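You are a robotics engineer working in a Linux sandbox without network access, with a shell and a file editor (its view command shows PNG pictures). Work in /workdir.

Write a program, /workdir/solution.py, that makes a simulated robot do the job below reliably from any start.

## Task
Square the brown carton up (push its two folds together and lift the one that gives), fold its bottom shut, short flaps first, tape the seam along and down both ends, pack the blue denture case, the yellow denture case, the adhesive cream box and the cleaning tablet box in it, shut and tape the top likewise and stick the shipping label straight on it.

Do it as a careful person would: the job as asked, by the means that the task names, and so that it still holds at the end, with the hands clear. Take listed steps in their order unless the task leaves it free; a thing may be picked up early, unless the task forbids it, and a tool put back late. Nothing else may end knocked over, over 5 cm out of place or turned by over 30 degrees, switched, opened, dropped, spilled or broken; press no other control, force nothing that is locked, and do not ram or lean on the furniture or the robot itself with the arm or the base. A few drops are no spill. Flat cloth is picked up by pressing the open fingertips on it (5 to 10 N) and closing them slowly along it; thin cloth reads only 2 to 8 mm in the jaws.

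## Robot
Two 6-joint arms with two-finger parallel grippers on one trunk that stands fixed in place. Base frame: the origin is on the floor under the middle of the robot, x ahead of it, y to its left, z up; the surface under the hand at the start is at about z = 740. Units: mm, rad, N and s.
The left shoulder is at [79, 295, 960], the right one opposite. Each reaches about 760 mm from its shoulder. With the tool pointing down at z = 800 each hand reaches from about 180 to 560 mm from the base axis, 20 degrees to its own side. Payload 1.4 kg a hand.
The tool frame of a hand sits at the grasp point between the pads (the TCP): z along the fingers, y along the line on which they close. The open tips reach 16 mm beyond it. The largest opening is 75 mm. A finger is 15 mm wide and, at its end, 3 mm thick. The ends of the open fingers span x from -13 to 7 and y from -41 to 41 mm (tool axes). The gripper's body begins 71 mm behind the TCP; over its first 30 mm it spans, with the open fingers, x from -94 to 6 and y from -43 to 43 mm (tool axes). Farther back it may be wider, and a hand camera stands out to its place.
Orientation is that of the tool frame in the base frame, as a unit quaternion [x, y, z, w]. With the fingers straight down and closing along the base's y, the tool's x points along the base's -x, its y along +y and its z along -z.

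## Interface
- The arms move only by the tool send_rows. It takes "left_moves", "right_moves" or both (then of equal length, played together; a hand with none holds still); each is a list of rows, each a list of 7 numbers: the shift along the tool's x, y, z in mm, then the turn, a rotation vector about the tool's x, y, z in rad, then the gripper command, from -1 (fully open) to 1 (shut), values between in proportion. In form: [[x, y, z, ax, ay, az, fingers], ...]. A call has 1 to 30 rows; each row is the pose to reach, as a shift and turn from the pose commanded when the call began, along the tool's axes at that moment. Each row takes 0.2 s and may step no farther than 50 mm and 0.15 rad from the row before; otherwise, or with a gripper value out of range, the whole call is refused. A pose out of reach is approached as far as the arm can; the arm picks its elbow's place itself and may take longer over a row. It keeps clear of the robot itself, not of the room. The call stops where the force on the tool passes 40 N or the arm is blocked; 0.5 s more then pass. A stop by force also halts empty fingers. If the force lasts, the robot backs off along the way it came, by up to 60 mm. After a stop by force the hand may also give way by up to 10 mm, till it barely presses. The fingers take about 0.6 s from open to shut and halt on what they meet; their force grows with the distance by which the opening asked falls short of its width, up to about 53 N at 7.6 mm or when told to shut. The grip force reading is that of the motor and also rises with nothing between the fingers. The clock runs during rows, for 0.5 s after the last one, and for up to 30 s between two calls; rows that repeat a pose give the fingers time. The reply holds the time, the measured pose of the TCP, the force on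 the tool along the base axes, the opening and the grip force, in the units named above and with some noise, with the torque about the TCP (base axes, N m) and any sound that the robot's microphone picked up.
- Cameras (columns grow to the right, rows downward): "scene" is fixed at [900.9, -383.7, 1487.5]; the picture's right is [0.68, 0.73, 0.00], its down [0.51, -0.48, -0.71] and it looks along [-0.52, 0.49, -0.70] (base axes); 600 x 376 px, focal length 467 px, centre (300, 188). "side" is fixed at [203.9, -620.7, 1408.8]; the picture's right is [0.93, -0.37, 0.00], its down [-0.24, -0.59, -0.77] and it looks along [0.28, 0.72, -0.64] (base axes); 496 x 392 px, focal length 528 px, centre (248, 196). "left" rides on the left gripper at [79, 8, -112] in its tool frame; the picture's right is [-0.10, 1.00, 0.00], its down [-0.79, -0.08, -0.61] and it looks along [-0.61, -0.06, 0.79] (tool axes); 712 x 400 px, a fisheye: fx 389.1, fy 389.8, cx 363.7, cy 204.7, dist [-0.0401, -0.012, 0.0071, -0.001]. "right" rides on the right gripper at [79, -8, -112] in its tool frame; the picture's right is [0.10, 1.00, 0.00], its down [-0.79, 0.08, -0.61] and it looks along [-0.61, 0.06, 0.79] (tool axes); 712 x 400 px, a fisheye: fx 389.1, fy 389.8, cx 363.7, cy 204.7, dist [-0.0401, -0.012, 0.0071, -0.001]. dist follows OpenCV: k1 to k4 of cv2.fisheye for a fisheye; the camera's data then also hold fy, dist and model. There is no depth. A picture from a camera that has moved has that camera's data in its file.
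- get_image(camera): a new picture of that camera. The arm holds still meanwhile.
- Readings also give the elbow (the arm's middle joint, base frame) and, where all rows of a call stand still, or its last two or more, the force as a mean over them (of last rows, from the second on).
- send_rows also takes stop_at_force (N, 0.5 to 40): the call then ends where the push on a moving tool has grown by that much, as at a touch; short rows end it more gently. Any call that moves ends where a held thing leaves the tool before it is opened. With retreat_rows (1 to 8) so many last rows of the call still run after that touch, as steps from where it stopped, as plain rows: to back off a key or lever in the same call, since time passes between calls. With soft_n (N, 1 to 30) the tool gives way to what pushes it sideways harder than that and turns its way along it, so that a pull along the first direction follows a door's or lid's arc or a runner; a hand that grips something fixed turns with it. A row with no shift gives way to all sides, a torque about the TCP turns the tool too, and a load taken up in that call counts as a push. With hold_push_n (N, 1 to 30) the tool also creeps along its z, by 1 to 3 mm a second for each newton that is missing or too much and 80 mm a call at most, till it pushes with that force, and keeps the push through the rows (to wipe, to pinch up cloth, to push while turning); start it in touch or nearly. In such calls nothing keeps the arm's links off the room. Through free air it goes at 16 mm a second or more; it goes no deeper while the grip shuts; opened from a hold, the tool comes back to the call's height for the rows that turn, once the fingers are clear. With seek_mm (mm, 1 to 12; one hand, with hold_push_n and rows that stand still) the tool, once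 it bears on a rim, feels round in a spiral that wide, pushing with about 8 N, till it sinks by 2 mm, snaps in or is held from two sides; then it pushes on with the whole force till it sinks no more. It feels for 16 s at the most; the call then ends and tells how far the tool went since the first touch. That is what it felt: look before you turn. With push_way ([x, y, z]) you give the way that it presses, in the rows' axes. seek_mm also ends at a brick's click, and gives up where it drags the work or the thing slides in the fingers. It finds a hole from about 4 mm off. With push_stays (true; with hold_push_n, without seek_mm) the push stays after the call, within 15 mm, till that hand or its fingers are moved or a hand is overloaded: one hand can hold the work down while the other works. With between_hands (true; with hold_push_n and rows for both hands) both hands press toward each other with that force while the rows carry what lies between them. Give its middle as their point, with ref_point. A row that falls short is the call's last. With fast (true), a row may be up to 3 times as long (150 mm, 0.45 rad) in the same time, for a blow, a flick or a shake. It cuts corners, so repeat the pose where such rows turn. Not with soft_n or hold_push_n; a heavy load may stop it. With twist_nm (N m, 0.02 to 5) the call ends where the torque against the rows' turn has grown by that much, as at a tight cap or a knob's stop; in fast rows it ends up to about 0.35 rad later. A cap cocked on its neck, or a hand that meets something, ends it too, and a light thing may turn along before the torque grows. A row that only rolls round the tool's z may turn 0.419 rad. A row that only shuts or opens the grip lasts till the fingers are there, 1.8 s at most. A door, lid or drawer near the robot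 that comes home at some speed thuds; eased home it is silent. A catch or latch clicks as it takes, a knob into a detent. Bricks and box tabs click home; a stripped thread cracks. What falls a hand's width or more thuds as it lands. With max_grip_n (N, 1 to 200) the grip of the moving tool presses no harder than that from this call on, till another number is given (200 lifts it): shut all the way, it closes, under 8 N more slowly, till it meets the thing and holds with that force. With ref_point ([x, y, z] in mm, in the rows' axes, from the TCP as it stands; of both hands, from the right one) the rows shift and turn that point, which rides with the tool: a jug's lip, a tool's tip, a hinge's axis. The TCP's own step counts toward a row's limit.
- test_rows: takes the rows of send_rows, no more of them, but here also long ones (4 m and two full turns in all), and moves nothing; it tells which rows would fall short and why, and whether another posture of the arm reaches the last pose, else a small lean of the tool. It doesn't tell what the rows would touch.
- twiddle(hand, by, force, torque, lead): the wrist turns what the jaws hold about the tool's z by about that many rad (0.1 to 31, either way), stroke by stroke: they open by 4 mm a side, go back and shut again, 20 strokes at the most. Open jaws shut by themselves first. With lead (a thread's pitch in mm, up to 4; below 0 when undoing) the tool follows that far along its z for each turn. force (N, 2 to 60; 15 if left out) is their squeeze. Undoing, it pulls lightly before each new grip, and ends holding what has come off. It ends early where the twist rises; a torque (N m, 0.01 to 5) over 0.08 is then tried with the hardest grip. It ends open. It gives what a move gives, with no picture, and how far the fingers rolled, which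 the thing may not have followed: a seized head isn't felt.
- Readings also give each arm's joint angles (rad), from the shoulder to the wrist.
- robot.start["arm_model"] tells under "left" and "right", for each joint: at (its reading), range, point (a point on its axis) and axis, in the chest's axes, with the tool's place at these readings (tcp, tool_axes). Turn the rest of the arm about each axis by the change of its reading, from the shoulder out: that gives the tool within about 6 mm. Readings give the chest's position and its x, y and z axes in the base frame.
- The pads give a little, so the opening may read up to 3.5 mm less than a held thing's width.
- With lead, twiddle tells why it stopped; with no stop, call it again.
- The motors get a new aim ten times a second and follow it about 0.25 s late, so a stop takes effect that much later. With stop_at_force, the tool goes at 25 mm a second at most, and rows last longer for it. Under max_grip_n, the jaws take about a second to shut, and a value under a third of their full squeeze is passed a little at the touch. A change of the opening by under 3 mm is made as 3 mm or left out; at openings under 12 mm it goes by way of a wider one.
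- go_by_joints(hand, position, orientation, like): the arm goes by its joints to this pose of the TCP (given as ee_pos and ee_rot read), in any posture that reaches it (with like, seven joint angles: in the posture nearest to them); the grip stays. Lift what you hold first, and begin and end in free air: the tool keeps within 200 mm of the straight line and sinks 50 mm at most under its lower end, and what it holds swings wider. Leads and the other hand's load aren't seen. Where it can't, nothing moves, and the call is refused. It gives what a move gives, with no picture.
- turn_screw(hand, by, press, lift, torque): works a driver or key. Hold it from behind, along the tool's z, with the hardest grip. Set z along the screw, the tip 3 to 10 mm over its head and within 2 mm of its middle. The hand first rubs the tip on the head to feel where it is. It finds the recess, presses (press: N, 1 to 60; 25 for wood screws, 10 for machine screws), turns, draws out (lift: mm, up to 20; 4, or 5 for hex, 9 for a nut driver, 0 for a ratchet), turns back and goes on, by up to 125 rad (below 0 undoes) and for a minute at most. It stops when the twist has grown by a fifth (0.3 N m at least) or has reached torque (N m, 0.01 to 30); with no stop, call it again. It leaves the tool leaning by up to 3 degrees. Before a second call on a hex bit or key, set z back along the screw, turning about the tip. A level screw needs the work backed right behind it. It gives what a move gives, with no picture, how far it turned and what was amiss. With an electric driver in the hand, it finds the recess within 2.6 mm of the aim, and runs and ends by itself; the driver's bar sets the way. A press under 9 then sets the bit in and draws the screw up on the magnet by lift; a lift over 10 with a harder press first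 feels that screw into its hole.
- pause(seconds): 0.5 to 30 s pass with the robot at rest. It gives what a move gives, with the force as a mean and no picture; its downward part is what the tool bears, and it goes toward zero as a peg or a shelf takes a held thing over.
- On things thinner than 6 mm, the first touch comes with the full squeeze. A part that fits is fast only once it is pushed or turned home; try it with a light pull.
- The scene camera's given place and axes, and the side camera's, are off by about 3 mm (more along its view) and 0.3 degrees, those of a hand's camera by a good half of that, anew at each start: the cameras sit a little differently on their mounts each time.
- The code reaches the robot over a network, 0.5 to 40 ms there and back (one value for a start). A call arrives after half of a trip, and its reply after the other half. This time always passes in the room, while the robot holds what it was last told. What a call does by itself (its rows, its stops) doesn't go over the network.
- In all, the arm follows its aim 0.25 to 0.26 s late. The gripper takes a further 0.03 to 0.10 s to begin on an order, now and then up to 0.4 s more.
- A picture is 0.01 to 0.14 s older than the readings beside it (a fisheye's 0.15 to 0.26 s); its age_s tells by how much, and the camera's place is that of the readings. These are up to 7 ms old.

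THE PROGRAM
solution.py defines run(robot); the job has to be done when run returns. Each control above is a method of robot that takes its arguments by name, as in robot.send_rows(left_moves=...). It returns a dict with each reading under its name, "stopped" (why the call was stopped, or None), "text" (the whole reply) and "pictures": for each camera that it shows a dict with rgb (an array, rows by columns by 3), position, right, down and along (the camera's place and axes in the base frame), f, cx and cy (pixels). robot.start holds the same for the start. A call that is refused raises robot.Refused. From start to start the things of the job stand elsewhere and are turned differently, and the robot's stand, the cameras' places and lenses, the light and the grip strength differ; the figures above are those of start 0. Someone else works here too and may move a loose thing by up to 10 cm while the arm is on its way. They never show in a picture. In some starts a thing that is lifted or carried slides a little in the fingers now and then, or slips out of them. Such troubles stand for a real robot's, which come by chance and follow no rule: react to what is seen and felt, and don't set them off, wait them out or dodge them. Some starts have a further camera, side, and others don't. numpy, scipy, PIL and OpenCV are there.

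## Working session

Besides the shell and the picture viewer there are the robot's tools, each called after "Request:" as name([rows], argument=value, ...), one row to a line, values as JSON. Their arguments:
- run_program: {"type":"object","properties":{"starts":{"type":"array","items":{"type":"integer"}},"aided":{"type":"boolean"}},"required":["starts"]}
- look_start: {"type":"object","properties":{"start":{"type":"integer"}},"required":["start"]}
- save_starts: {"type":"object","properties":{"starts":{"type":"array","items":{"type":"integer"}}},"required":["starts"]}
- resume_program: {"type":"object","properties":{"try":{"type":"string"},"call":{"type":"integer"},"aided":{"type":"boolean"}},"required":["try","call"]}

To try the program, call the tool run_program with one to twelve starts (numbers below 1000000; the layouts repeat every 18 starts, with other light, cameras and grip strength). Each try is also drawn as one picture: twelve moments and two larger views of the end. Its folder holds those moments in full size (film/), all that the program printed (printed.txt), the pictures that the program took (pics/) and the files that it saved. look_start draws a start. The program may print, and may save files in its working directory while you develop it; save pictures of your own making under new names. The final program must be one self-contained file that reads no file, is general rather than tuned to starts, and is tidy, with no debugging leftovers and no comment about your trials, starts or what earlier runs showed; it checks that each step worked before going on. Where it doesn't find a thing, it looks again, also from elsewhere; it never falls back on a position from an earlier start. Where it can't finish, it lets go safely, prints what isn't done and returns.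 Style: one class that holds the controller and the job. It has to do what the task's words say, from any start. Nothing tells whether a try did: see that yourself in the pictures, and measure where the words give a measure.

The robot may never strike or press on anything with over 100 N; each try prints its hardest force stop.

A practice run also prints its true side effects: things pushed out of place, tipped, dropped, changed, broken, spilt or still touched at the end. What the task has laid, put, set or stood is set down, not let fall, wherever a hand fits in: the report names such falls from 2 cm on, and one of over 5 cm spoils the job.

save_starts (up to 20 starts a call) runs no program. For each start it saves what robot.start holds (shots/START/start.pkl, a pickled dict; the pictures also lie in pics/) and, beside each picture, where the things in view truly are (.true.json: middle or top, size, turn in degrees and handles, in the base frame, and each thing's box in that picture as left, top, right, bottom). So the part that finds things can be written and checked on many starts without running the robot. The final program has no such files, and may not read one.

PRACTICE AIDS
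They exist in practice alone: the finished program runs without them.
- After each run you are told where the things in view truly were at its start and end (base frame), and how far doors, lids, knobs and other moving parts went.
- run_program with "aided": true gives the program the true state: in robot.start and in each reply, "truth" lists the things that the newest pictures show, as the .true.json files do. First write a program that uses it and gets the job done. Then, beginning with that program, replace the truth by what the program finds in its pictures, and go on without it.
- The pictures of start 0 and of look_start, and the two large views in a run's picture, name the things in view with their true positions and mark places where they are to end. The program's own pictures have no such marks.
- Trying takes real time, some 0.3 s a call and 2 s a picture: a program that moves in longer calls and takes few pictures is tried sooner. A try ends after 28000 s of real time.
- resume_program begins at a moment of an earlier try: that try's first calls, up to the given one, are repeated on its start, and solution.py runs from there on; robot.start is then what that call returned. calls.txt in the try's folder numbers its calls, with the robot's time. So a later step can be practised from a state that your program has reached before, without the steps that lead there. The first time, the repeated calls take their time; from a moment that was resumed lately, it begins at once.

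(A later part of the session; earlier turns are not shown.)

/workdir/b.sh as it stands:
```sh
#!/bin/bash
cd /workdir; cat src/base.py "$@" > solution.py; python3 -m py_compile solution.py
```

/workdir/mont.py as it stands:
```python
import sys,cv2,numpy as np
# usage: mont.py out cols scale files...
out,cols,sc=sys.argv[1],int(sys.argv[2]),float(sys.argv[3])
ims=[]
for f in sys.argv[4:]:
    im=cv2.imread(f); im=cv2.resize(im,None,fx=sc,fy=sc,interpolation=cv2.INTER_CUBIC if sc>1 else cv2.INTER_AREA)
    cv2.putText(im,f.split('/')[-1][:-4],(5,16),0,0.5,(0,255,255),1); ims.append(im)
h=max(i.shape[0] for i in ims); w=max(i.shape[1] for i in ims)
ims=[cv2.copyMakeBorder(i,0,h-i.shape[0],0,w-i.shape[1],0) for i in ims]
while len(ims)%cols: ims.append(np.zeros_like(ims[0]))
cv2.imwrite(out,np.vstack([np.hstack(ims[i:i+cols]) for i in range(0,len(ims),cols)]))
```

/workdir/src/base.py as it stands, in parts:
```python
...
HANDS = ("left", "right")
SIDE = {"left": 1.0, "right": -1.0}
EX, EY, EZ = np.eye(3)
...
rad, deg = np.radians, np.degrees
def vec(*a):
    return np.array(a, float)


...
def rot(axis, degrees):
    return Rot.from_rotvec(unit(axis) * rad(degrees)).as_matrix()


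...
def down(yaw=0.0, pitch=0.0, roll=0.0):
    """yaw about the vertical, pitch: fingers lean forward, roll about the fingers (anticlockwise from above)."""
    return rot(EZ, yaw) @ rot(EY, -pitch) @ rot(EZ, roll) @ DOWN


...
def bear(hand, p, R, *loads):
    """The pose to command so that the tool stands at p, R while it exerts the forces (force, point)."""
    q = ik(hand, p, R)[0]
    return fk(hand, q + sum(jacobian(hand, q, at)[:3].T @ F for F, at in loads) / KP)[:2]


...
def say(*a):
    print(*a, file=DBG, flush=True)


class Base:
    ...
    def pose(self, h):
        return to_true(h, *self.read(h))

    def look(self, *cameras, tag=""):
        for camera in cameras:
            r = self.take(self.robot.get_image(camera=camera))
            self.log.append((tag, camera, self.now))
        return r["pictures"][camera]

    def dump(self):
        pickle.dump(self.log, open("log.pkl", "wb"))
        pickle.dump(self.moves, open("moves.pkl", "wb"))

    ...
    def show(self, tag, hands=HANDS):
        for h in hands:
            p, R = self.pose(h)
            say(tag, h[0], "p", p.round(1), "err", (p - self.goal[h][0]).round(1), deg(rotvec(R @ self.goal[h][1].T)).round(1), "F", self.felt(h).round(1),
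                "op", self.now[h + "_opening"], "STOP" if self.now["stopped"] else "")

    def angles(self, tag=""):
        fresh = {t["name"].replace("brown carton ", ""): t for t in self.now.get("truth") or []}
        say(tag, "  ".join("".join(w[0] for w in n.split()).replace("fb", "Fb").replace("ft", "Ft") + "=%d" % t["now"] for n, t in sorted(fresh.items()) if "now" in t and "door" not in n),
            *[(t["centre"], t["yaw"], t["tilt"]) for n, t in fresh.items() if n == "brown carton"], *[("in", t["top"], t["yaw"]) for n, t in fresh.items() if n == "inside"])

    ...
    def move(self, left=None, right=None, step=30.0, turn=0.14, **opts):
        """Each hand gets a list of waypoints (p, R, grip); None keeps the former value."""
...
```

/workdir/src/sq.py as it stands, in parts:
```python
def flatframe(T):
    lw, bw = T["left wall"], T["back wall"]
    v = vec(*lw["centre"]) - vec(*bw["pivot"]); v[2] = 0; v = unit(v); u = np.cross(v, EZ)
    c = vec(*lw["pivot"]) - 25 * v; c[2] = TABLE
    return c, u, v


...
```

Request:
run_program(starts=[5], aided=true)

```text
start 5: the program ran to its end; ended at 36 s after 27 calls; force stops 0; side effects: none; picture: runs/011_start5/film.png
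truly, at the start (base frame, mm): blue denture case middle [568.0, 219.0, 758.0], turned -82.0 degrees; brown carton inside top [348.0, 178.0, 813.0], turned -86.0 degrees; yellow denture case middle [569.0, 84.0, 758.0], turned 11.0 degrees; adhesive cream box middle [366.0, -171.0, 752.0], turned 144.0 degrees; cleaning tablet box middle [573.0, -31.0, 757.0], turned -102.0 degrees; shipping label middle [530.0, -160.0, 815.0], turned -86.0 degrees; brown carton left bottom flap middle [308.0, 200.0, 748.0], turned to 0.0 degrees (shut 90.0, open 0.0); brown carton left wall middle [388.0, 206.0, 748.0], turned to 2.0 degrees (shut 90.0, open 0.0); brown carton front bottom flap middle [306.0, 175.0, 742.0], turned to 0.0 degrees (shut 90.0, open 0.0); brown carton left top flap middle [468.0, 211.0, 748.0], turned to 0.0 degrees (shut 90.0, open 0.0); brown carton front top flap middle [474.0, 187.0, 742.0], turned to 0.0 degrees (shut 90.0, open 0.0); brown carton back bottom flap middle [316.0, 35.0, 751.0], turned to 0.0 degrees (shut 90.0, open 0.0); brown carton back wall middle [400.0, 41.0, 751.0], turned to 178.0 degrees (shut 90.0, open 0.0); red tape gun middle [418.0, 395.0, 769.0], turned 9.0 degrees; brown carton right bottom flap middle [322.0, 10.0, 744.0], turned to -0.0 degrees (shut 90.0, open 0.0); brown carton right wall middle [402.0, 16.0, 744.0], turned to 2.0 degrees (shut 90.0, open 0.0)
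truly, at the end (base frame, mm): blue denture case middle [568.0, 219.0, 758.0], turned -82.0 degrees; brown carton inside top [333.0, 192.0, 813.0], turned -87.0 degrees; yellow denture case middle [569.0, 84.0, 758.0], turned 11.0 degrees; adhesive cream box middle [366.0, -171.0, 752.0], turned 144.0 degrees; cleaning tablet box middle [573.0, -31.0, 757.0], turned -102.0 degrees; shipping label middle [530.0, -160.0, 815.0], turned -86.0 degrees; red tape gun middle [418.0, 395.0, 769.0], turned 9.0 degrees; brown carton back wall middle [381.0, 54.0, 751.0], turned to 178.0 degrees (shut 90.0, open 0.0); brown carton back top flap middle [465.0, 58.0, 750.0], turned to 0.1 degrees (shut 90.0, open 0.0); brown carton right bottom flap middle [302.0, 25.0, 744.0], turned to 0.4 degrees (shut 90.0, open 0.0); brown carton back bottom flap middle [297.0, 50.0, 751.0], turned to -0.0 degrees (shut 90.0, open 0.0); brown carton left wall middle [374.0, 219.0, 748.0], turned to 2.0 degrees (shut 90.0, open 0.0); brown carton left top flap middle [454.0, 222.0, 749.0], turned to -0.7 degrees (shut 90.0, open 0.0); brown carton left bottom flap middle [294.0, 215.0, 748.0], turned to 0.3 degrees (shut 90.0, open 0.0); label feeder middle [556.0, -158.0, 777.0], turned -86.0 degrees; brown carton front top flap middle [459.0, 198.0, 742.0], turned to 0.9 degrees (shut 90.0, open 0.0)
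truly, parts that move: brown carton left bottom flap turns from 90 (shut) to 0 (open) degrees: 0 at the start, 0 to 0.3 on the way, 0.3 at the end; brown carton left wall turns from 90 (shut) to 0 (open) degrees: 2 at the start, 2 to 2 on the way, 2 at the end; brown carton front bottom flap turns from 90 (shut) to 0 (open) degrees: 0 at the start, 0 to 0.1 on the way, 0.1 at the end; brown carton left top flap turns from 90 (shut) to 0 (open) degrees: 0 at the start, -0.7 to 0 on the way, -0.7 at the end; brown carton front top flap turns from 90 (shut) to 0 (open) degrees: 0 at the start, 0 to 0.9 on the way, 0.9 at the end; brown carton back bottom flap turns from 90 (shut) to 0 (open) degrees: 0 at the start, 0 to 0 on the way, -0 at the end; brown carton back wall turns from 90 (shut) to 0 (open) degrees: 178 at the start, 178 to 178 on the way, 178 at the end; brown carton right bottom flap turns from 90 (shut) to 0 (open) degrees: -0 at the start, -0 to 0.4 on the way, 0.4 at the end
```

```bash
cd /workdir && cut -c1-170 runs/011_start5/dbg.txt | head -30
```

```text
down l p [374.8 299.9 754.8] err [3.5 0.6 4.5] [-0.2 -0.7  0.2] F [ 0.8 -1.1 -3.4] op 0.0 
down r p [393.5 -59.9 765.9] err [ 4.1  2.8 14.1] [ 0.7 -0.8  0. ] F [ 3.6  4.6 -9.9] op 40.1 
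in l p [369.6 274.  756.7] err [ 3.6 14.4 -1.6] [ 3.1 -0.7  0.8] F [ 1.  -4.9 -2.6] op 0.0 
in r p [393.6 -53.  766.4] err [  3.  -41.6  -5.2] [-8.2  0.3 -3.4] F [  3.6  14.2 -12.8] op 40.7 
 bbf=0  btf=0  bw=178  Fbf=0  lbf=0  ltf=0  lw=2  rbf=0  rtf=0  rw=2 ('in', [347.0, 159.0, 814.0], -83.0)
lift l p [369.1 275.6 755.1] err [17.   9.8 10.2] [ 0.7 -3.5  0.9] F [ 0.9 -5.1 -9.1] op 0.0 
lift r p [393.5 -50.5 780.8] err [ -5.5 -51.4 -36. ] [-10.8   2.8  -3.7] F [-1.7  7.7  3.8] op 40.9 
 bbf=0  btf=0  bw=178  Fbf=0  lbf=0  ltf=0  lw=2  rbf=0  rtf=0  rw=2 ('in', [346.0, 163.0, 817.0], -84.0)
9 l p [369.1 275.6 755. ] err [17.2 10.5  9.8] [ 0.9 -3.5  0.9] F [ 0.9 -5.3 -9. ] op 0.0 
9 r p [394.  -49.8 781.3] err [ -4.1 -61.4 -42.3] [-13.1   3.3  -4.9] F [-1.5 10.1  3.4] op 41.0 
 bbf=0  btf=0  bw=178  Fbf=0  lbf=0  ltf=0  lw=2  rbf=0  rtf=0  rw=2 ('in', [347.0, 163.0, 817.0], -84.0)
11 l p [369.1 275.3 755.1] err [18.6 16.4  7.8] [ 2.5 -3.8  1.2] F [ 1.  -7.  -8.8] op 0.0 
11 r p [393.8 -48.5 781.8] err [ -3.  -70.6 -48.8] [-15.4   3.4  -6. ] F [-1.8 12.2  3.3] op 41.2 
 bbf=0  btf=0  bw=178  Fbf=0  lbf=0  ltf=0  lw=2  rbf=0  rtf=0  rw=2 ('in', [347.0, 164.0, 817.0], -84.0)
13 l p [369.1 275.4 755.2] err [20.  22.6  5.7] [ 4.  -4.   1.8] F [ 1.1 -8.7 -9. ] op 0.0 
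13 r p [394.4 -47.6 782.5] err [ -0.7 -79.9 -55.3] [-17.4   3.6  -7.3] F [-1.9 14.4  3. ] op 41.2 
 bbf=0  btf=0  bw=178  Fbf=0  lbf=0  ltf=0  lw=2  rbf=0  rtf=0  rw=2 ('in', [347.0, 164.0, 817.0], -83.0)
15 l p [369.1 275.3 755.4] err [21.5 28.5  3.6] [ 5.6 -4.3  2. ] F [  1.2 -10.5  -9. ] op 0.0 
15 r p [394.6 -46.3 783.3] err [  1.5 -88.7 -62. ] [-19.6   3.7  -8.6] F [-2.1 16.6  2.8] op 41.4 
 bbf=0  btf=0  bw=178  Fbf=0  lbf=0  ltf=0  lw=2  rbf=0  rtf=0  rw=2 ('in', [347.0, 165.0, 817.0], -83.0)
17 l p [369.2 274.5 755.5] err [23.2 33.6  1.3] [ 7.1 -4.6  2.4] F [  1.2 -11.9  -8.7] op 0.0 
17 r p [394.7 -45.9 783.4] err [  4.1 -97.9 -69.6] [-21.6   4.  -10. ] F [-2.2 18.6  2.7] op 41.6 
 bbf=0  btf=0  bw=178  Fbf=0  lbf=0  ltf=0  lw=2  rbf=0  rtf=0  rw=2 ('in', [347.0, 165.0, 817.0], -83.0)
20 l p [369.3 274.2 755.6] err [25.8 42.  -2.5] [ 9.4 -5.   2.6] F [  1.4 -14.6  -8.5] op 0.0 
20 r p [395.  -43.8 784.1] err [   8.7 -109.8  -80.8] [-24.7   4.1 -12.2] F [-2.8 21.5  3. ] op 42.0 
 bbf=0  btf=0  bw=178  Fbf=0  lbf=0  ltf=0  lw=2  rbf=0  rtf=0  rw=2 ('in', [347.0, 165.0, 817.0], -83.0)
23 l p [369.  273.9 755.7] err [28.  50.1 -6.5] [11.7 -5.5  3.1] F [  1.5 -17.2  -8.5] op 0.0 
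23 r p [395.6 -42.5 785. ] err [  14.5 -121.7  -92.1] [-27.6   4.2 -14.4] F [-3.1 24.7  2.7] op 42.2 
 bbf=0  btf=0  bw=178  Fbf=0  lbf=0  ltf=0  lw=2  rbf=0  rtf=0  rw=2 ('in', [347.0, 166.0, 817.0], -83.0)
70 l p [369.6 286.  754.2] err [-2.3 -1.5  4. ] [-1.2  0.3  0.2] F [ 1.4 -0.8 -4.4] op 0.0 
```

```bash
cd /workdir && cat > e9.py <<'EOF'

def run(robot):
    b = Base(robot)
    c, u, v = flatframe(b.truth)
    yaw = deg(np.arctan2(u[1], u[0]))
    RL = rot(u, -25) @ down(yaw, 15)
    RR = rot(u, 20) @ down(yaw, 25)
    tip = lambda p, R: p - R @ vec(0, 0, 16)
    b.move(left=(tip(c + v * 185 + EZ * 100, RL), RL, 1), right=(tip(c - v * 185 + EZ * 100, RR), RR, 1))
    b.move(left=(tip(c + v * 180 - EZ * 5, RL),), right=(tip(c - v * 180 - EZ * 5, RR),), step=15)
    b.move(left=(tip(c + v * 155 - EZ * 3, RL),), right=(tip(c - v * 155 - EZ * 3, RR),), step=5)
    for a in (5, 10, 20, 30, 45, 55, 60, 63, 66, 69, 72, 75, 78, 81, 84, 87, 90):
        p = c - v * 25 + 132 * (-v * np.cos(rad(a)) + EZ * np.sin(rad(a)))
        b.move(right=(tip(p, RR),), step=8); b.show(a, ["right"])
        if a in (45, 60, 69, 78):
            b.look("left", "right", "scene")
        b.angles()
    b.dump()
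EOF
./b.sh src/sq.py e9.py
```

```text
(no output)
```

Request:
run_program(starts=[5], aided=true)

```text
start 5: the program ran to its end; ended at 22 s after 32 calls; force stops 0; side effects: pk carton is still touched; pk carton right is still touched; pk carton left is still touched; picture: runs/012_start5/film.png
truly, at the start (base frame, mm): blue denture case middle [568.0, 219.0, 758.0], turned -82.0 degrees; brown carton inside top [348.0, 178.0, 813.0], turned -86.0 degrees; yellow denture case middle [569.0, 84.0, 758.0], turned 11.0 degrees; adhesive cream box middle [366.0, -171.0, 752.0], turned 144.0 degrees; cleaning tablet box middle [573.0, -31.0, 757.0], turned -102.0 degrees; shipping label middle [530.0, -160.0, 815.0], turned -86.0 degrees; brown carton left bottom flap middle [308.0, 200.0, 748.0], turned to 0.0 degrees (shut 90.0, open 0.0); brown carton left wall middle [388.0, 206.0, 748.0], turned to 2.0 degrees (shut 90.0, open 0.0); brown carton front bottom flap middle [306.0, 175.0, 742.0], turned to 0.0 degrees (shut 90.0, open 0.0); brown carton left top flap middle [468.0, 211.0, 748.0], turned to 0.0 degrees (shut 90.0, open 0.0); brown carton front top flap middle [474.0, 187.0, 742.0], turned to 0.0 degrees (shut 90.0, open 0.0); brown carton back bottom flap middle [316.0, 35.0, 751.0], turned to 0.0 degrees (shut 90.0, open 0.0); brown carton back wall middle [400.0, 41.0, 751.0], turned to 178.0 degrees (shut 90.0, open 0.0); red tape gun middle [418.0, 395.0, 769.0], turned 9.0 degrees; brown carton right bottom flap middle [322.0, 10.0, 744.0], turned to -0.0 degrees (shut 90.0, open 0.0); brown carton right wall middle [402.0, 16.0, 744.0], turned to 2.0 degrees (shut 90.0, open 0.0)
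truly, at the end (base frame, mm): brown carton middle [388.0, 181.0, 770.0], turned -90.0 degrees; blue denture case middle [568.0, 219.0, 758.0], turned -82.0 degrees; brown carton inside top [346.0, 202.0, 838.0], turned -90.0 degrees; yellow denture case middle [569.0, 84.0, 758.0], turned 11.0 degrees; adhesive cream box middle [366.0, -171.0, 752.0], turned 144.0 degrees; cleaning tablet box middle [573.0, -31.0, 757.0], turned -102.0 degrees; shipping label middle [530.0, -160.0, 815.0], turned -86.0 degrees; brown carton left wall middle [387.0, 207.0, 768.0], turned to 2.0 degrees (shut 90.0, open 0.0); brown carton right wall middle [389.0, 24.0, 821.0], turned to 2.0 degrees (shut 90.0, open 0.0); brown carton back wall middle [389.0, 50.0, 819.0], turned to 178.0 degrees (shut 90.0, open 0.0); brown carton left top flap middle [467.0, 207.0, 768.0], turned to 0.0 degrees (shut 90.0, open 0.0); brown carton right bottom flap middle [309.0, 23.0, 821.0], turned to -0.0 degrees (shut 90.0, open 0.0); brown carton right top flap middle [469.0, 24.0, 820.0], turned to -0.0 degrees (shut 90.0, open 0.0); brown carton left bottom flap middle [308.0, 206.0, 768.0], turned to 0.0 degrees (shut 90.0, open 0.0); brown carton front top flap middle [471.0, 181.0, 770.0], turned to 0.0 degrees (shut 90.0, open 0.0); brown carton back bottom flap middle [305.0, 49.0, 819.0], turned to 0.0 degrees (shut 90.0, open 0.0)
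truly, parts that move: brown carton left bottom flap turns from 90 (shut) to 0 (open) degrees: 0 at the start, 0 to 0 on the way, 0 at the end; brown carton left wall turns from 90 (shut) to 0 (open) degrees: 2 at the start, 2 to 2 on the way, 2 at the end; brown carton front bottom flap turns from 90 (shut) to 0 (open) degrees: 0 at the start, 0 to 0 on the way, 0 at the end; brown carton left top flap turns from 90 (shut) to 0 (open) degrees: 0 at the start, 0 to 0 on the way, 0 at the end; brown carton front top flap turns from 90 (shut) to 0 (open) degrees: 0 at the start, 0 to 0 on the way, 0 at the end; brown carton back bottom flap turns from 90 (shut) to 0 (open) degrees: 0 at the start, 0 to 0 on the way, 0 at the end; brown carton back wall turns from 90 (shut) to 0 (open) degrees: 178 at the start, 178 to 178 on the way, 178 at the end; brown carton right bottom flap turns from 90 (shut) to 0 (open) degrees: -0 at the start, -0 to -0 on the way, -0 at the end
```

```bash
cd /workdir && cut -c1-170 runs/012_start5/dbg.txt | grep -v "=" | tail -8; python3 mont.py v/a.png 3 0.9 $(ls runs/012_start5/pics/*.png | tail -6)
```

```text
69 r p [391.1 -43.7 852.5] err [ -2.6 -77.2 -24.4] [-15.7   2.1  -4. ] F [ 0.2 13.5 -3.6] op 0.0 
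72 r p [392.6 -41.7 855.8] err [ -0.6 -81.7 -23.4] [-16.6   1.8  -4.2] F [ 0.2 14.4 -4.4] op 0.0 
75 r p [393.6 -40.4 857. ] err [  0.8 -87.  -24.1] [-17.7   1.5  -4.4] F [-0.1 15.1 -4.4] op 0.0 
78 r p [394.  -38.8 859. ] err [  1.8 -92.2 -23.7] [-18.7   1.4  -4.5] F [-0.1 15.9 -5. ] op 0.0 
81 r p [393.3 -37.4 859.1] err [  1.5 -97.5 -24.9] [-19.9   1.5  -4.6] F [-0.2 16.6 -5.1] op 0.0 
84 r p [392.8 -36.5 859.3] err [   1.6 -103.5  -25.6] [-21.1   1.5  -4.6] F [-0.3 17.4 -5.3] op 0.0 
87 r p [392.  -35.2 860.2] err [   1.3 -109.   -25.2] [-22.6   1.4  -4.7] F [-0.2 18.4 -6.1] op 0.0 
90 r p [390.5 -34.6 857.8] err [   0.2 -115.3  -27.8] [-23.9   2.1  -4.7] F [-0.2 19.  -5.7] op 0.0 
```

View /workdir/v/a.png

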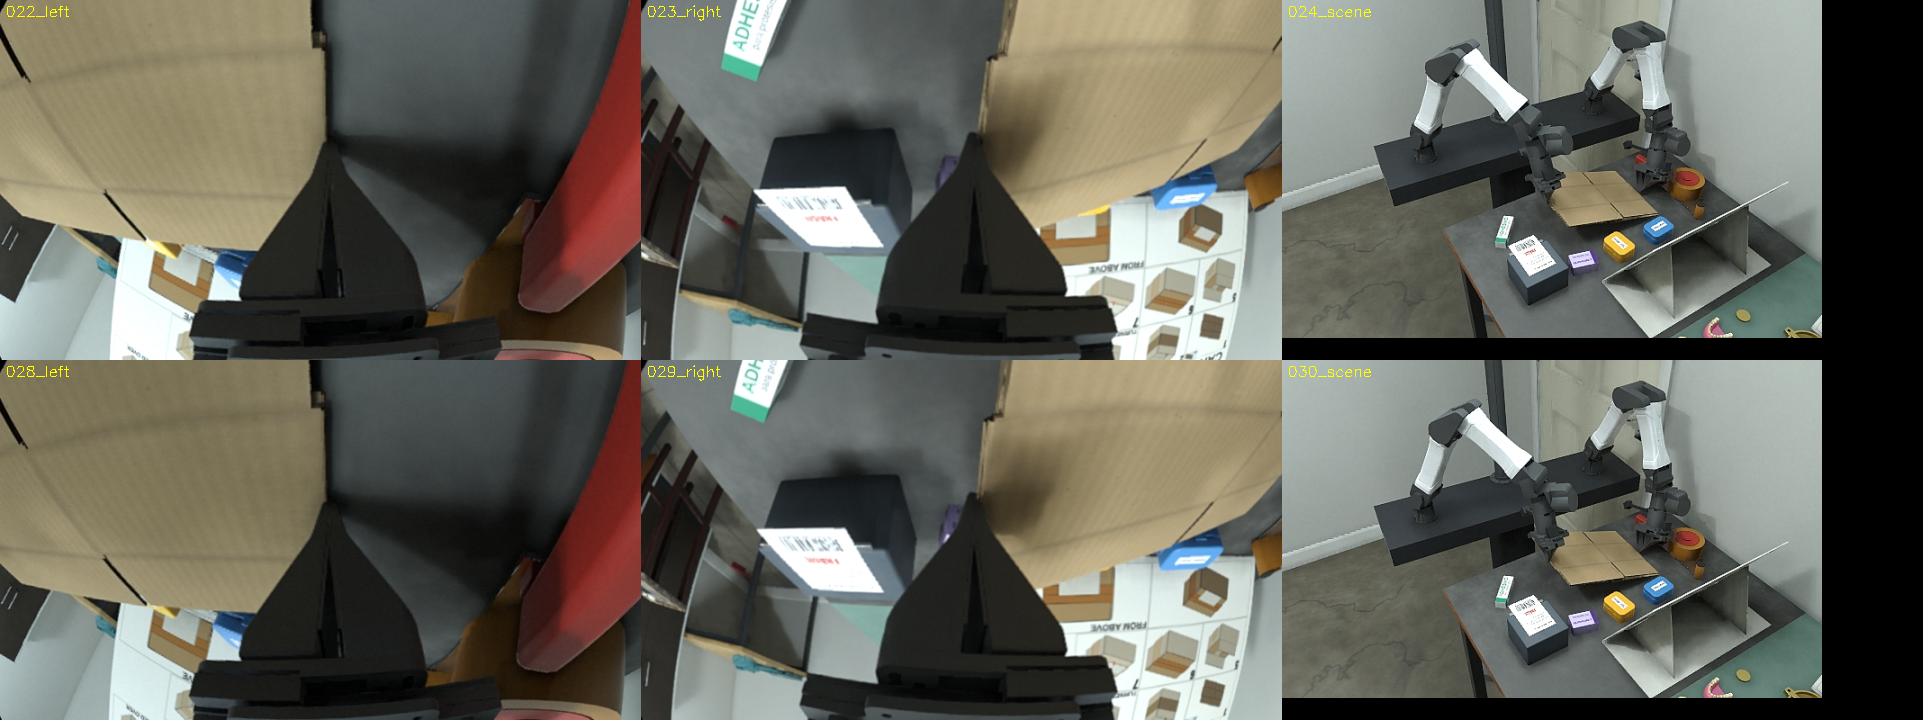

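```bash
cd /workdir && cat > e10.py <<'EOF'

def run(robot):
    b = Base(robot)
    c, u, v = flatframe(b.truth)
    yaw = deg(np.arctan2(u[1], u[0]))
    def cam(h, at, R):
        return (at - R @ vec(79, 8 * SIDE[h], -112), R, -1)
    for k, (du, dv, dz, pitch, dyaw) in enumerate(((-110, 178, 40, 45, 0), (-85, 195, 35, 48, 0), (-150, 165, 30, 50, 0))):
        w = {h: cam(h, c + u * du + v * dv * SIDE[h] + EZ * dz, down(yaw, pitch) if h == "right" else down(yaw - 12, pitch)) for h in HANDS}
        b.move(**{h: (w[h][0] + EZ * 60,) + w[h][1:] for h in HANDS}); b.move(**w, step=10); b.show(k)
        b.look("left", "right")
    b.dump()
EOF
./b.sh src/sq.py e10.py
```

```text
(no output)
```

Request:
run_program(starts=[5], aided=true)

```text
start 5: the program ran to its end; ended at 12 s after 12 calls; force stops 0; side effects: pk carton back is still touched; pk carton left is still touched; picture: runs/013_start5/film.png
truly, at the start (base frame, mm): blue denture case middle [568.0, 219.0, 758.0], turned -82.0 degrees; brown carton inside top [348.0, 178.0, 813.0], turned -86.0 degrees; yellow denture case middle [569.0, 84.0, 758.0], turned 11.0 degrees; adhesive cream box middle [366.0, -171.0, 752.0], turned 144.0 degrees; cleaning tablet box middle [573.0, -31.0, 757.0], turned -102.0 degrees; shipping label middle [530.0, -160.0, 815.0], turned -86.0 degrees; brown carton left bottom flap middle [308.0, 200.0, 748.0], turned to 0.0 degrees (shut 90.0, open 0.0); brown carton left wall middle [388.0, 206.0, 748.0], turned to 2.0 degrees (shut 90.0, open 0.0); brown carton front bottom flap middle [306.0, 175.0, 742.0], turned to 0.0 degrees (shut 90.0, open 0.0); brown carton left top flap middle [468.0, 211.0, 748.0], turned to 0.0 degrees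 (shut 90.0, open 0.0); brown carton front top flap middle [474.0, 187.0, 742.0], turned to 0.0 degrees (shut 90.0, open 0.0); brown carton back bottom flap middle [316.0, 35.0, 751.0], turned to 0.0 degrees (shut 90.0, open 0.0); brown carton back wall middle [400.0, 41.0, 751.0], turned to 178.0 degrees (shut 90.0, open 0.0); red tape gun middle [418.0, 395.0, 769.0], turned 9.0 degrees; brown carton right bottom flap middle [322.0, 10.0, 744.0], turned to -0.0 degrees (shut 90.0, open 0.0); brown carton right wall middle [402.0, 16.0, 744.0], turned to 2.0 degrees (shut 90.0, open 0.0)
truly, at the end (base frame, mm): brown carton middle [393.0, 179.0, 742.0], turned -86.0 degrees; blue denture case middle [568.0, 219.0, 758.0], turned -82.0 degrees; brown carton inside top [351.0, 176.0, 813.0], turned -86.0 degrees; yellow denture case middle [569.0, 84.0, 758.0], turned 11.0 degrees; adhesive cream box middle [366.0, -171.0, 752.0], turned 144.0 degrees; cleaning tablet box middle [573.0, -31.0, 757.0], turned -102.0 degrees; shipping label middle [530.0, -160.0, 815.0], turned -86.0 degrees; brown carton left wall middle [391.0, 204.0, 748.0], turned to 2.0 degrees (shut 90.0, open 0.0); brown carton right wall middle [404.0, 14.0, 744.0], turned to 2.0 degrees (shut 90.0, open 0.0); brown carton left bottom flap middle [311.0, 199.0, 748.0], turned to 0.0 degrees (shut 90.0, open 0.0); brown carton back wall middle [402.0, 39.0, 751.0], turned to 178.0 degrees (shut 90.0, open 0.0); brown carton left top flap middle [470.0, 210.0, 748.0], turned to 0.3 degrees (shut 90.0, open 0.0); brown carton right bottom flap middle [324.0, 9.0, 744.0], turned to -0.0 degrees (shut 90.0, open 0.0); brown carton front bottom flap middle [309.0, 173.0, 742.0], turned to 0.0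 degrees (shut 90.0, open 0.0); brown carton front top flap middle [476.0, 185.0, 742.0], turned to 0.0 degrees (shut 90.0, open 0.0); brown carton back bottom flap middle [319.0, 34.0, 751.0], turned to 0.0 degrees (shut 90.0, open 0.0)
truly, parts that move: brown carton left bottom flap turns from 90 (shut) to 0 (open) degrees: 0 at the start, 0 to 0 on the way, 0 at the end; brown carton left wall turns from 90 (shut) to 0 (open) degrees: 2 at the start, 2 to 2 on the way, 2 at the end; brown carton front bottom flap turns from 90 (shut) to 0 (open) degrees: 0 at the start, 0 to 0 on the way, 0 at the end; brown carton left top flap turns from 90 (shut) to 0 (open) degrees: 0 at the start, 0 to 0.3 on the way, 0.3 at the end; brown carton front top flap turns from 90 (shut) to 0 (open) degrees: 0 at the start, 0 to 0 on the way, 0 at the end; brown carton back bottom flap turns from 90 (shut) to 0 (open) degrees: 0 at the start, 0 to 0 on the way, 0 at the end; brown carton back wall turns from 90 (shut) to 0 (open) degrees: 178 at the start, 178 to 178 on the way, 178 at the end; brown carton right bottom flap turns from 90 (shut) to 0 (open) degrees: -0 at the start, -0 to -0 on the way, -0 at the end
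```

```bash
cd /workdir && python3 - <<'EOF'
import cv2,glob,numpy as np
fs=sorted(glob.glob('runs/013_start5/pics/*.png'))[-6:]
ims=[cv2.resize(cv2.imread(f)[0:230,230:500],None,fx=2.6,fy=2.6,interpolation=cv2.INTER_CUBIC)[::-1,::-1] for f in fs]
ims=[(255*(i/255.)**0.7).astype(np.uint8) for i in ims]
cv2.imwrite('v/a.png',np.vstack([np.hstack(ims[0::2]),np.hstack(ims[1::2])]))
EOF
```

```text
(no output)
```

View /workdir/v/a.png

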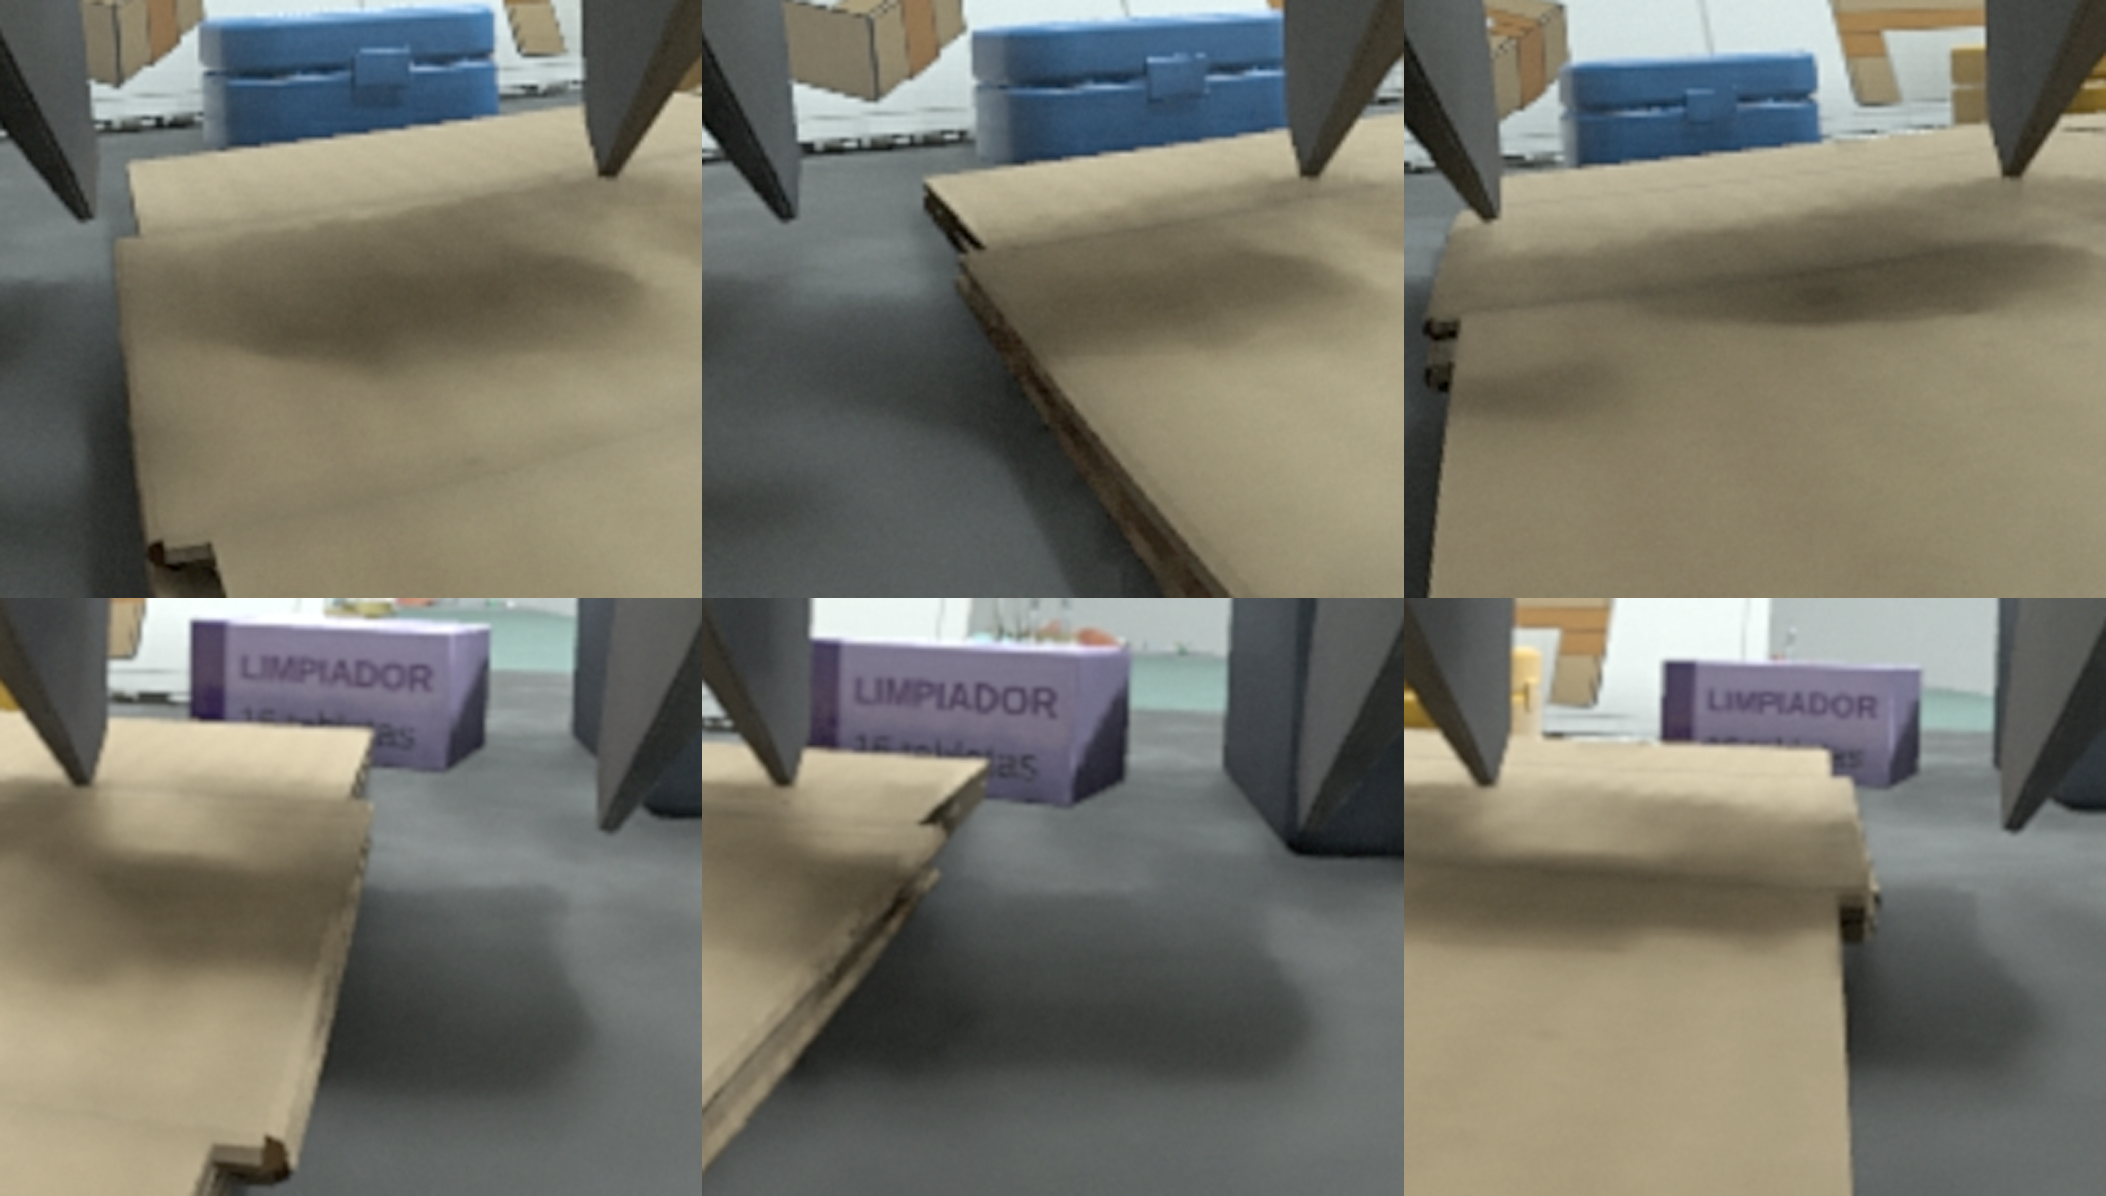

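```bash
cd /workdir && cat > e11.py <<'EOF'

def run(robot):
    b = Base(robot)
    TIP = vec(0, 0, 16)
    tip = lambda h: b.pose(h)[0] + b.pose(h)[1] @ TIP
    at = lambda h, t, R, F=(0, 0, 0): bear(h, t - R @ TIP, R, (vec(*F), t))
    for tl, zl, Q, tr, zr in ((15, 3, 12, 30, 0), (0, 3, 10, 30, 0), (-25, 3, 0, 30, 7), (15, 3, 20, 30, 7), (-25, 0, 5, 30, 7)):
        b.look("scene", "side")
        c, u, v = flatframe(b.truth)
        yaw = deg(np.arctan2(u[1], u[0]))
        R = {"left": rot(u, tl) @ down(yaw, 10), "right": rot(u, tr) @ down(yaw, 15)}
        P = {h: c + v * 182 * SIDE[h] for h in HANDS}
        b.move(**{h: at(h, P[h] + EZ * 60, R[h]) + (1,) for h in HANDS})
        b.move(**{h: at(h, P[h], R[h], (0, 0, -4)) for h in HANDS}, step=15)
        z0 = {h: tip(h)[2] for h in HANDS}
        Z = {"left": z0["left"] + zl, "right": z0["right"] + zr}
        off = {h: 0.0 for h in HANDS}
        for y in (176, 172, 168, 164, 160):
            b.move(**{h: at(h, (c + v * y * SIDE[h]) * vec(1, 1, 0) + EZ * (Z[h] + off[h]), R[h]) for h in HANDS}, step=5)
            for h in HANDS:
                off[h] += 0.8 * (Z[h] - tip(h)[2])
        say("try", tl, zl, Q, tr, zr, "z0", z0, [(tip(h) - c) @ v for h in HANDS], [tip(h)[2] - z0[h] for h in HANDS])
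        T = {h: tip(h) for h in HANDS}
        b.move(left=at("left", T["left"], R["left"], -8 * v), right=at("right", T["right"], R["right"], 8 * v), step=8)
        b.move(left=at("left", T["left"], R["left"], -8 * v - Q * EZ), step=8); b.show("press"); b.angles()
        for z in (25, 50):
            b.move(right=at("right", T["right"] + EZ * z + v * z * z / 500, R["right"], 8 * v), step=8); b.show(z); b.angles()
        say([tip(h)[2] - z0[h] for h in HANDS])
        b.look("left", "right")
        b.move(left=at("left", T["left"], R["left"]), right=at("right", T["right"], R["right"]), step=10)
        b.move(**{h: [at(h, P[h] + EZ * 10, R[h]), at(h, P[h] + EZ * 150, R[h])] for h in HANDS}); b.angles()
    b.dump()
EOF
./b.sh src/sq.py e11.py
```

```text
(no output)
```

Request:
run_program(starts=[5], aided=true)

```text
start 5: the program ran to its end; ended at 88 s after 85 calls; force stops 0; side effects: none; picture: runs/014_start5/film.png
truly, at the start (base frame, mm): blue denture case middle [568.0, 219.0, 758.0], turned -82.0 degrees; brown carton inside top [348.0, 178.0, 813.0], turned -86.0 degrees; yellow denture case middle [569.0, 84.0, 758.0], turned 11.0 degrees; adhesive cream box middle [366.0, -171.0, 752.0], turned 144.0 degrees; cleaning tablet box middle [573.0, -31.0, 757.0], turned -102.0 degrees; shipping label middle [530.0, -160.0, 815.0], turned -86.0 degrees; brown carton left bottom flap middle [308.0, 200.0, 748.0], turned to 0.0 degrees (shut 90.0, open 0.0); brown carton left wall middle [388.0, 206.0, 748.0], turned to 2.0 degrees (shut 90.0, open 0.0); brown carton front bottom flap middle [306.0, 175.0, 742.0], turned to 0.0 degrees (shut 90.0, open 0.0); brown carton left top flap middle [468.0, 211.0, 748.0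], turned to 0.0 degrees (shut 90.0, open 0.0); brown carton front top flap middle [474.0, 187.0, 742.0], turned to 0.0 degrees (shut 90.0, open 0.0); brown carton back bottom flap middle [316.0, 35.0, 751.0], turned to 0.0 degrees (shut 90.0, open 0.0); brown carton back wall middle [400.0, 41.0, 751.0], turned to 178.0 degrees (shut 90.0, open 0.0); red tape gun middle [418.0, 395.0, 769.0], turned 9.0 degrees; brown carton right bottom flap middle [322.0, 10.0, 744.0], turned to -0.0 degrees (shut 90.0, open 0.0); brown carton right wall middle [402.0, 16.0, 744.0], turned to 2.0 degrees (shut 90.0, open 0.0)
truly, at the end (base frame, mm): brown carton middle [386.0, 115.0, 742.0], turned -81.0 degrees; blue denture case middle [568.0, 219.0, 758.0], turned -82.0 degrees; brown carton inside top [344.0, 109.0, 813.0], turned -81.0 degrees; yellow denture case middle [569.0, 84.0, 758.0], turned 11.0 degrees; adhesive cream box middle [366.0, -171.0, 752.0], turned 144.0 degrees; cleaning tablet box middle [573.0, -31.0, 757.0], turned -102.0 degrees; shipping label middle [530.0, -160.0, 815.0], turned -86.0 degrees; brown carton right wall middle [411.0, -48.0, 744.0], turned to 2.0 degrees (shut 90.0, open 0.0); brown carton left wall middle [382.0, 140.0, 748.0], turned to 2.0 degrees (shut 90.0, open 0.0); brown carton back wall middle [407.0, -23.0, 751.0], turned to 178.0 degrees (shut 90.0, open 0.0); brown carton right bottom flap middle [332.0, -60.0, 744.0], turned to -0.0 degrees (shut 90.0, open 0.0); brown carton left top flap middle [461.0, 152.0, 748.0], turned to 0.0 degrees (shut 90.0, open 0.0); label feeder middle [556.0, -158.0, 777.0], turned -86.0 degrees; brown carton left bottom flap middle [303.0, 128.0, 748.0], turned to 0.0 degrees (shut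 90.0, open 0.0); brown carton back bottom flap middle [324.0, -36.0, 750.0], turned to 0.1 degrees (shut 90.0, open 0.0); brown carton back top flap middle [490.0, -11.0, 750.0], turned to 0.1 degrees (shut 90.0, open 0.0)
truly, parts that move: brown carton left bottom flap turns from 90 (shut) to 0 (open) degrees: 0 at the start, 0 to 0 on the way, 0 at the end; brown carton left wall turns from 90 (shut) to 0 (open) degrees: 2 at the start, 2 to 2.1 on the way, 2 at the end; brown carton front bottom flap turns from 90 (shut) to 0 (open) degrees: 0 at the start, 0 to 0 on the way, 0 at the end; brown carton left top flap turns from 90 (shut) to 0 (open) degrees: 0 at the start, 0 to 0 on the way, 0 at the end; brown carton front top flap turns from 90 (shut) to 0 (open) degrees: 0 at the start, 0 to 0 on the way, 0 at the end; brown carton back bottom flap turns from 90 (shut) to 0 (open) degrees: 0 at the start, 0 to 0.1 on the way, 0.1 at the end; brown carton back wall turns from 90 (shut) to 0 (open) degrees: 178 at the start, 178 to 178 on the way, 178 at the end; brown carton right bottom flap turns from 90 (shut) to 0 (open) degrees: -0 at the start, -0.1 to -0 on the way, -0 at the end
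```

```bash
cd /workdir && sed -e 's/np.float64//g' runs/014_start5/dbg.txt | grep -v "^25\|=" | cut -c1-200; python3 - <<'EOF'
import cv2,glob,numpy as np
ims=[]
for h in ('left','right'):
    fs=sorted(glob.glob(f'runs/014_start5/pics/*{h}.png'))[1:]
    ims.append(np.hstack([cv2.resize(cv2.imread(f)[100:220,300:430],None,fx=3,fy=3,interpolation=cv2.INTER_CUBIC)[::-1,::-1] for f in fs]))
cv2.imwrite('v/a.png',(255*(np.vstack(ims)/255.)**0.7).astype(np.uint8))
EOF
```

```text
try 15 3 12 30 0 z0 {'left': (739.3024409257181), 'right': (750.5083392363488)} [(161.83556091766627), (-178.23515296129372)] [(5.255589476999035), (1.063687686735875)]
press l p [379.6 262.3 758.5] err [ 2.4 38.2 17.8] [10.  -0.5  0.1] F [  1.1  -7.7 -13.2] op 0.0 
press r p [404.1 -72.3 769.1] err [  4.4 -30.8 -14.7] [-7.9  0.1 -3.8] F [-0.9  9.1 -0.2] op 0.0 
50 l p [379.5 262.6 758.5] err [ 2.3 38.5 17.8] [10.  -0.5  0.1] F [  1.1  -7.7 -13.1] op 0.0 
50 r p [402.2 -69.2 808.9] err [  3.8 -32.5 -24.7] [-7.4  0.3 -3.2] F [-1.9  6.3  3.3] op 0.0 
[(3.894918065491993), (45.01960526003336)]
try 0 3 10 30 0 z0 {'left': (739.3055611615927), 'right': (749.7118287246801)} [(162.80515251304286), (-177.87966786434646)] [(3.6015080676017988), (1.1661798240464805)]
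press l p [379.6 258.5 757.4] err [ 9.5 29.7  9.2] [ 7.3 -1.7  1. ] F [ 0.8 -7.9 -9.7] op 0.0 
press r p [400.9 -83.3 767.2] err [  2.3 -31.5 -15.4] [-7.8  1.2 -4.4] F [-0.2  9.2 -0.6] op 0.0 
50 l p [379.5 258.9 757.4] err [ 9.4 30.1  9.2] [ 7.4 -1.7  1. ] F [ 0.8 -8.  -9.7] op 0.0 
50 r p [400.7 -80.3 807.8] err [  3.4 -33.2 -24.7] [-7.3  0.6 -3.7] F [-1.8  6.3  3.1] op 0.0 
[(2.3279584114083036), (44.70078361622495)]
try -25 3 0 30 7 z0 {'left': (738.7750418020787), 'right': (750.9152359770306)} [(162.57130678272205), (-161.58228340403693)] [(2.855176093310888), (8.512337213644628)]
press l p [379.1 232.5 764.4] err [-0.   3.7 -2.5] [0.7 0.  0.3] F [-0.1 -0.7  0.4] op 0.0 
press r p [395.8 -47.6 787.1] err [-0.7 -1.9 -4.3] [-0.7  0.4  0.1] F [ 0.  -0.   1.2] op 0.0 
50 l p [379.1 232.5 764.4] err [-0.   3.7 -2.5] [0.7 0.  0.3] F [-0.1 -0.7  0.4] op 0.0 
50 r p [391.7 -43.1 833.4] err [-3.5 -2.2 -7.9] [-0.4  0.5  0.5] F [-0.4 -1.4  2.1] op 0.0 
[(12.22177180816675), (70.18730525469982)]
try 15 3 20 30 7 z0 {'left': (739.0220592788544), 'right': (755.8968445317907)} [(165.3623660566791), (-161.23823459820366)] [(4.889475563599376), (6.430124010017835)]
press l p [380.6 207.2 756.5] err [ 2.1 43.3 28.6] [11.7 -0.4 -0.8] F [  1.6  -8.4 -21.1] op 0.0 
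press r p [402.5 -87.  786.6] err [ 1.1 -2.2 -4.1] [-1.   0.4 -0. ] F [0.2 0.4 1.2] op 0.0 
50 l p [380.6 207.2 756.5] err [ 2.1 43.3 28.6] [11.7 -0.4 -0.8] F [  1.6  -8.4 -21.1] op 0.0 
50 r p [397.6 -82.2 832.5] err [-2.9 -2.3 -8.2] [-0.8  0.8  0.1] F [-0.3 -1.2  2.5] op 0.0 
[(2.188462254782621), (64.13054361843126)]
try -25 0 5 30 7 z0 {'left': (739.7452483749768), 'right': (756.4002425236328)} [(180.86825363459263), (-161.24659765510492)] [(0.39955929012376146), (6.840362088476468)]
press l p [367.3 222.4 756.5] err [ 0.6 10.4  0.2] [2.7 0.1 0.9] F [ 1.1 -4.8 -3.3] op 0.0 
press r p [401.7 -90.7 785.9] err [ 0.6 -2.8 -5.5] [-0.9  0.2 -0.3] F [-0.4 -0.5  1.8] op 0.0 
50 l p [367.3 222.3 756.6] err [ 0.6 10.3  0.3] [2.7 0.1 0.9] F [ 1.1 -4.8 -3.4] op 0.0 
50 r p [397.7 -85.6 832.2] err [-2.5 -2.5 -9.3] [-0.8  0.5  0.1] F [-0.7 -1.7  3. ] op 0.0 
[(2.80758915683532), (63.34114994014669)]
```

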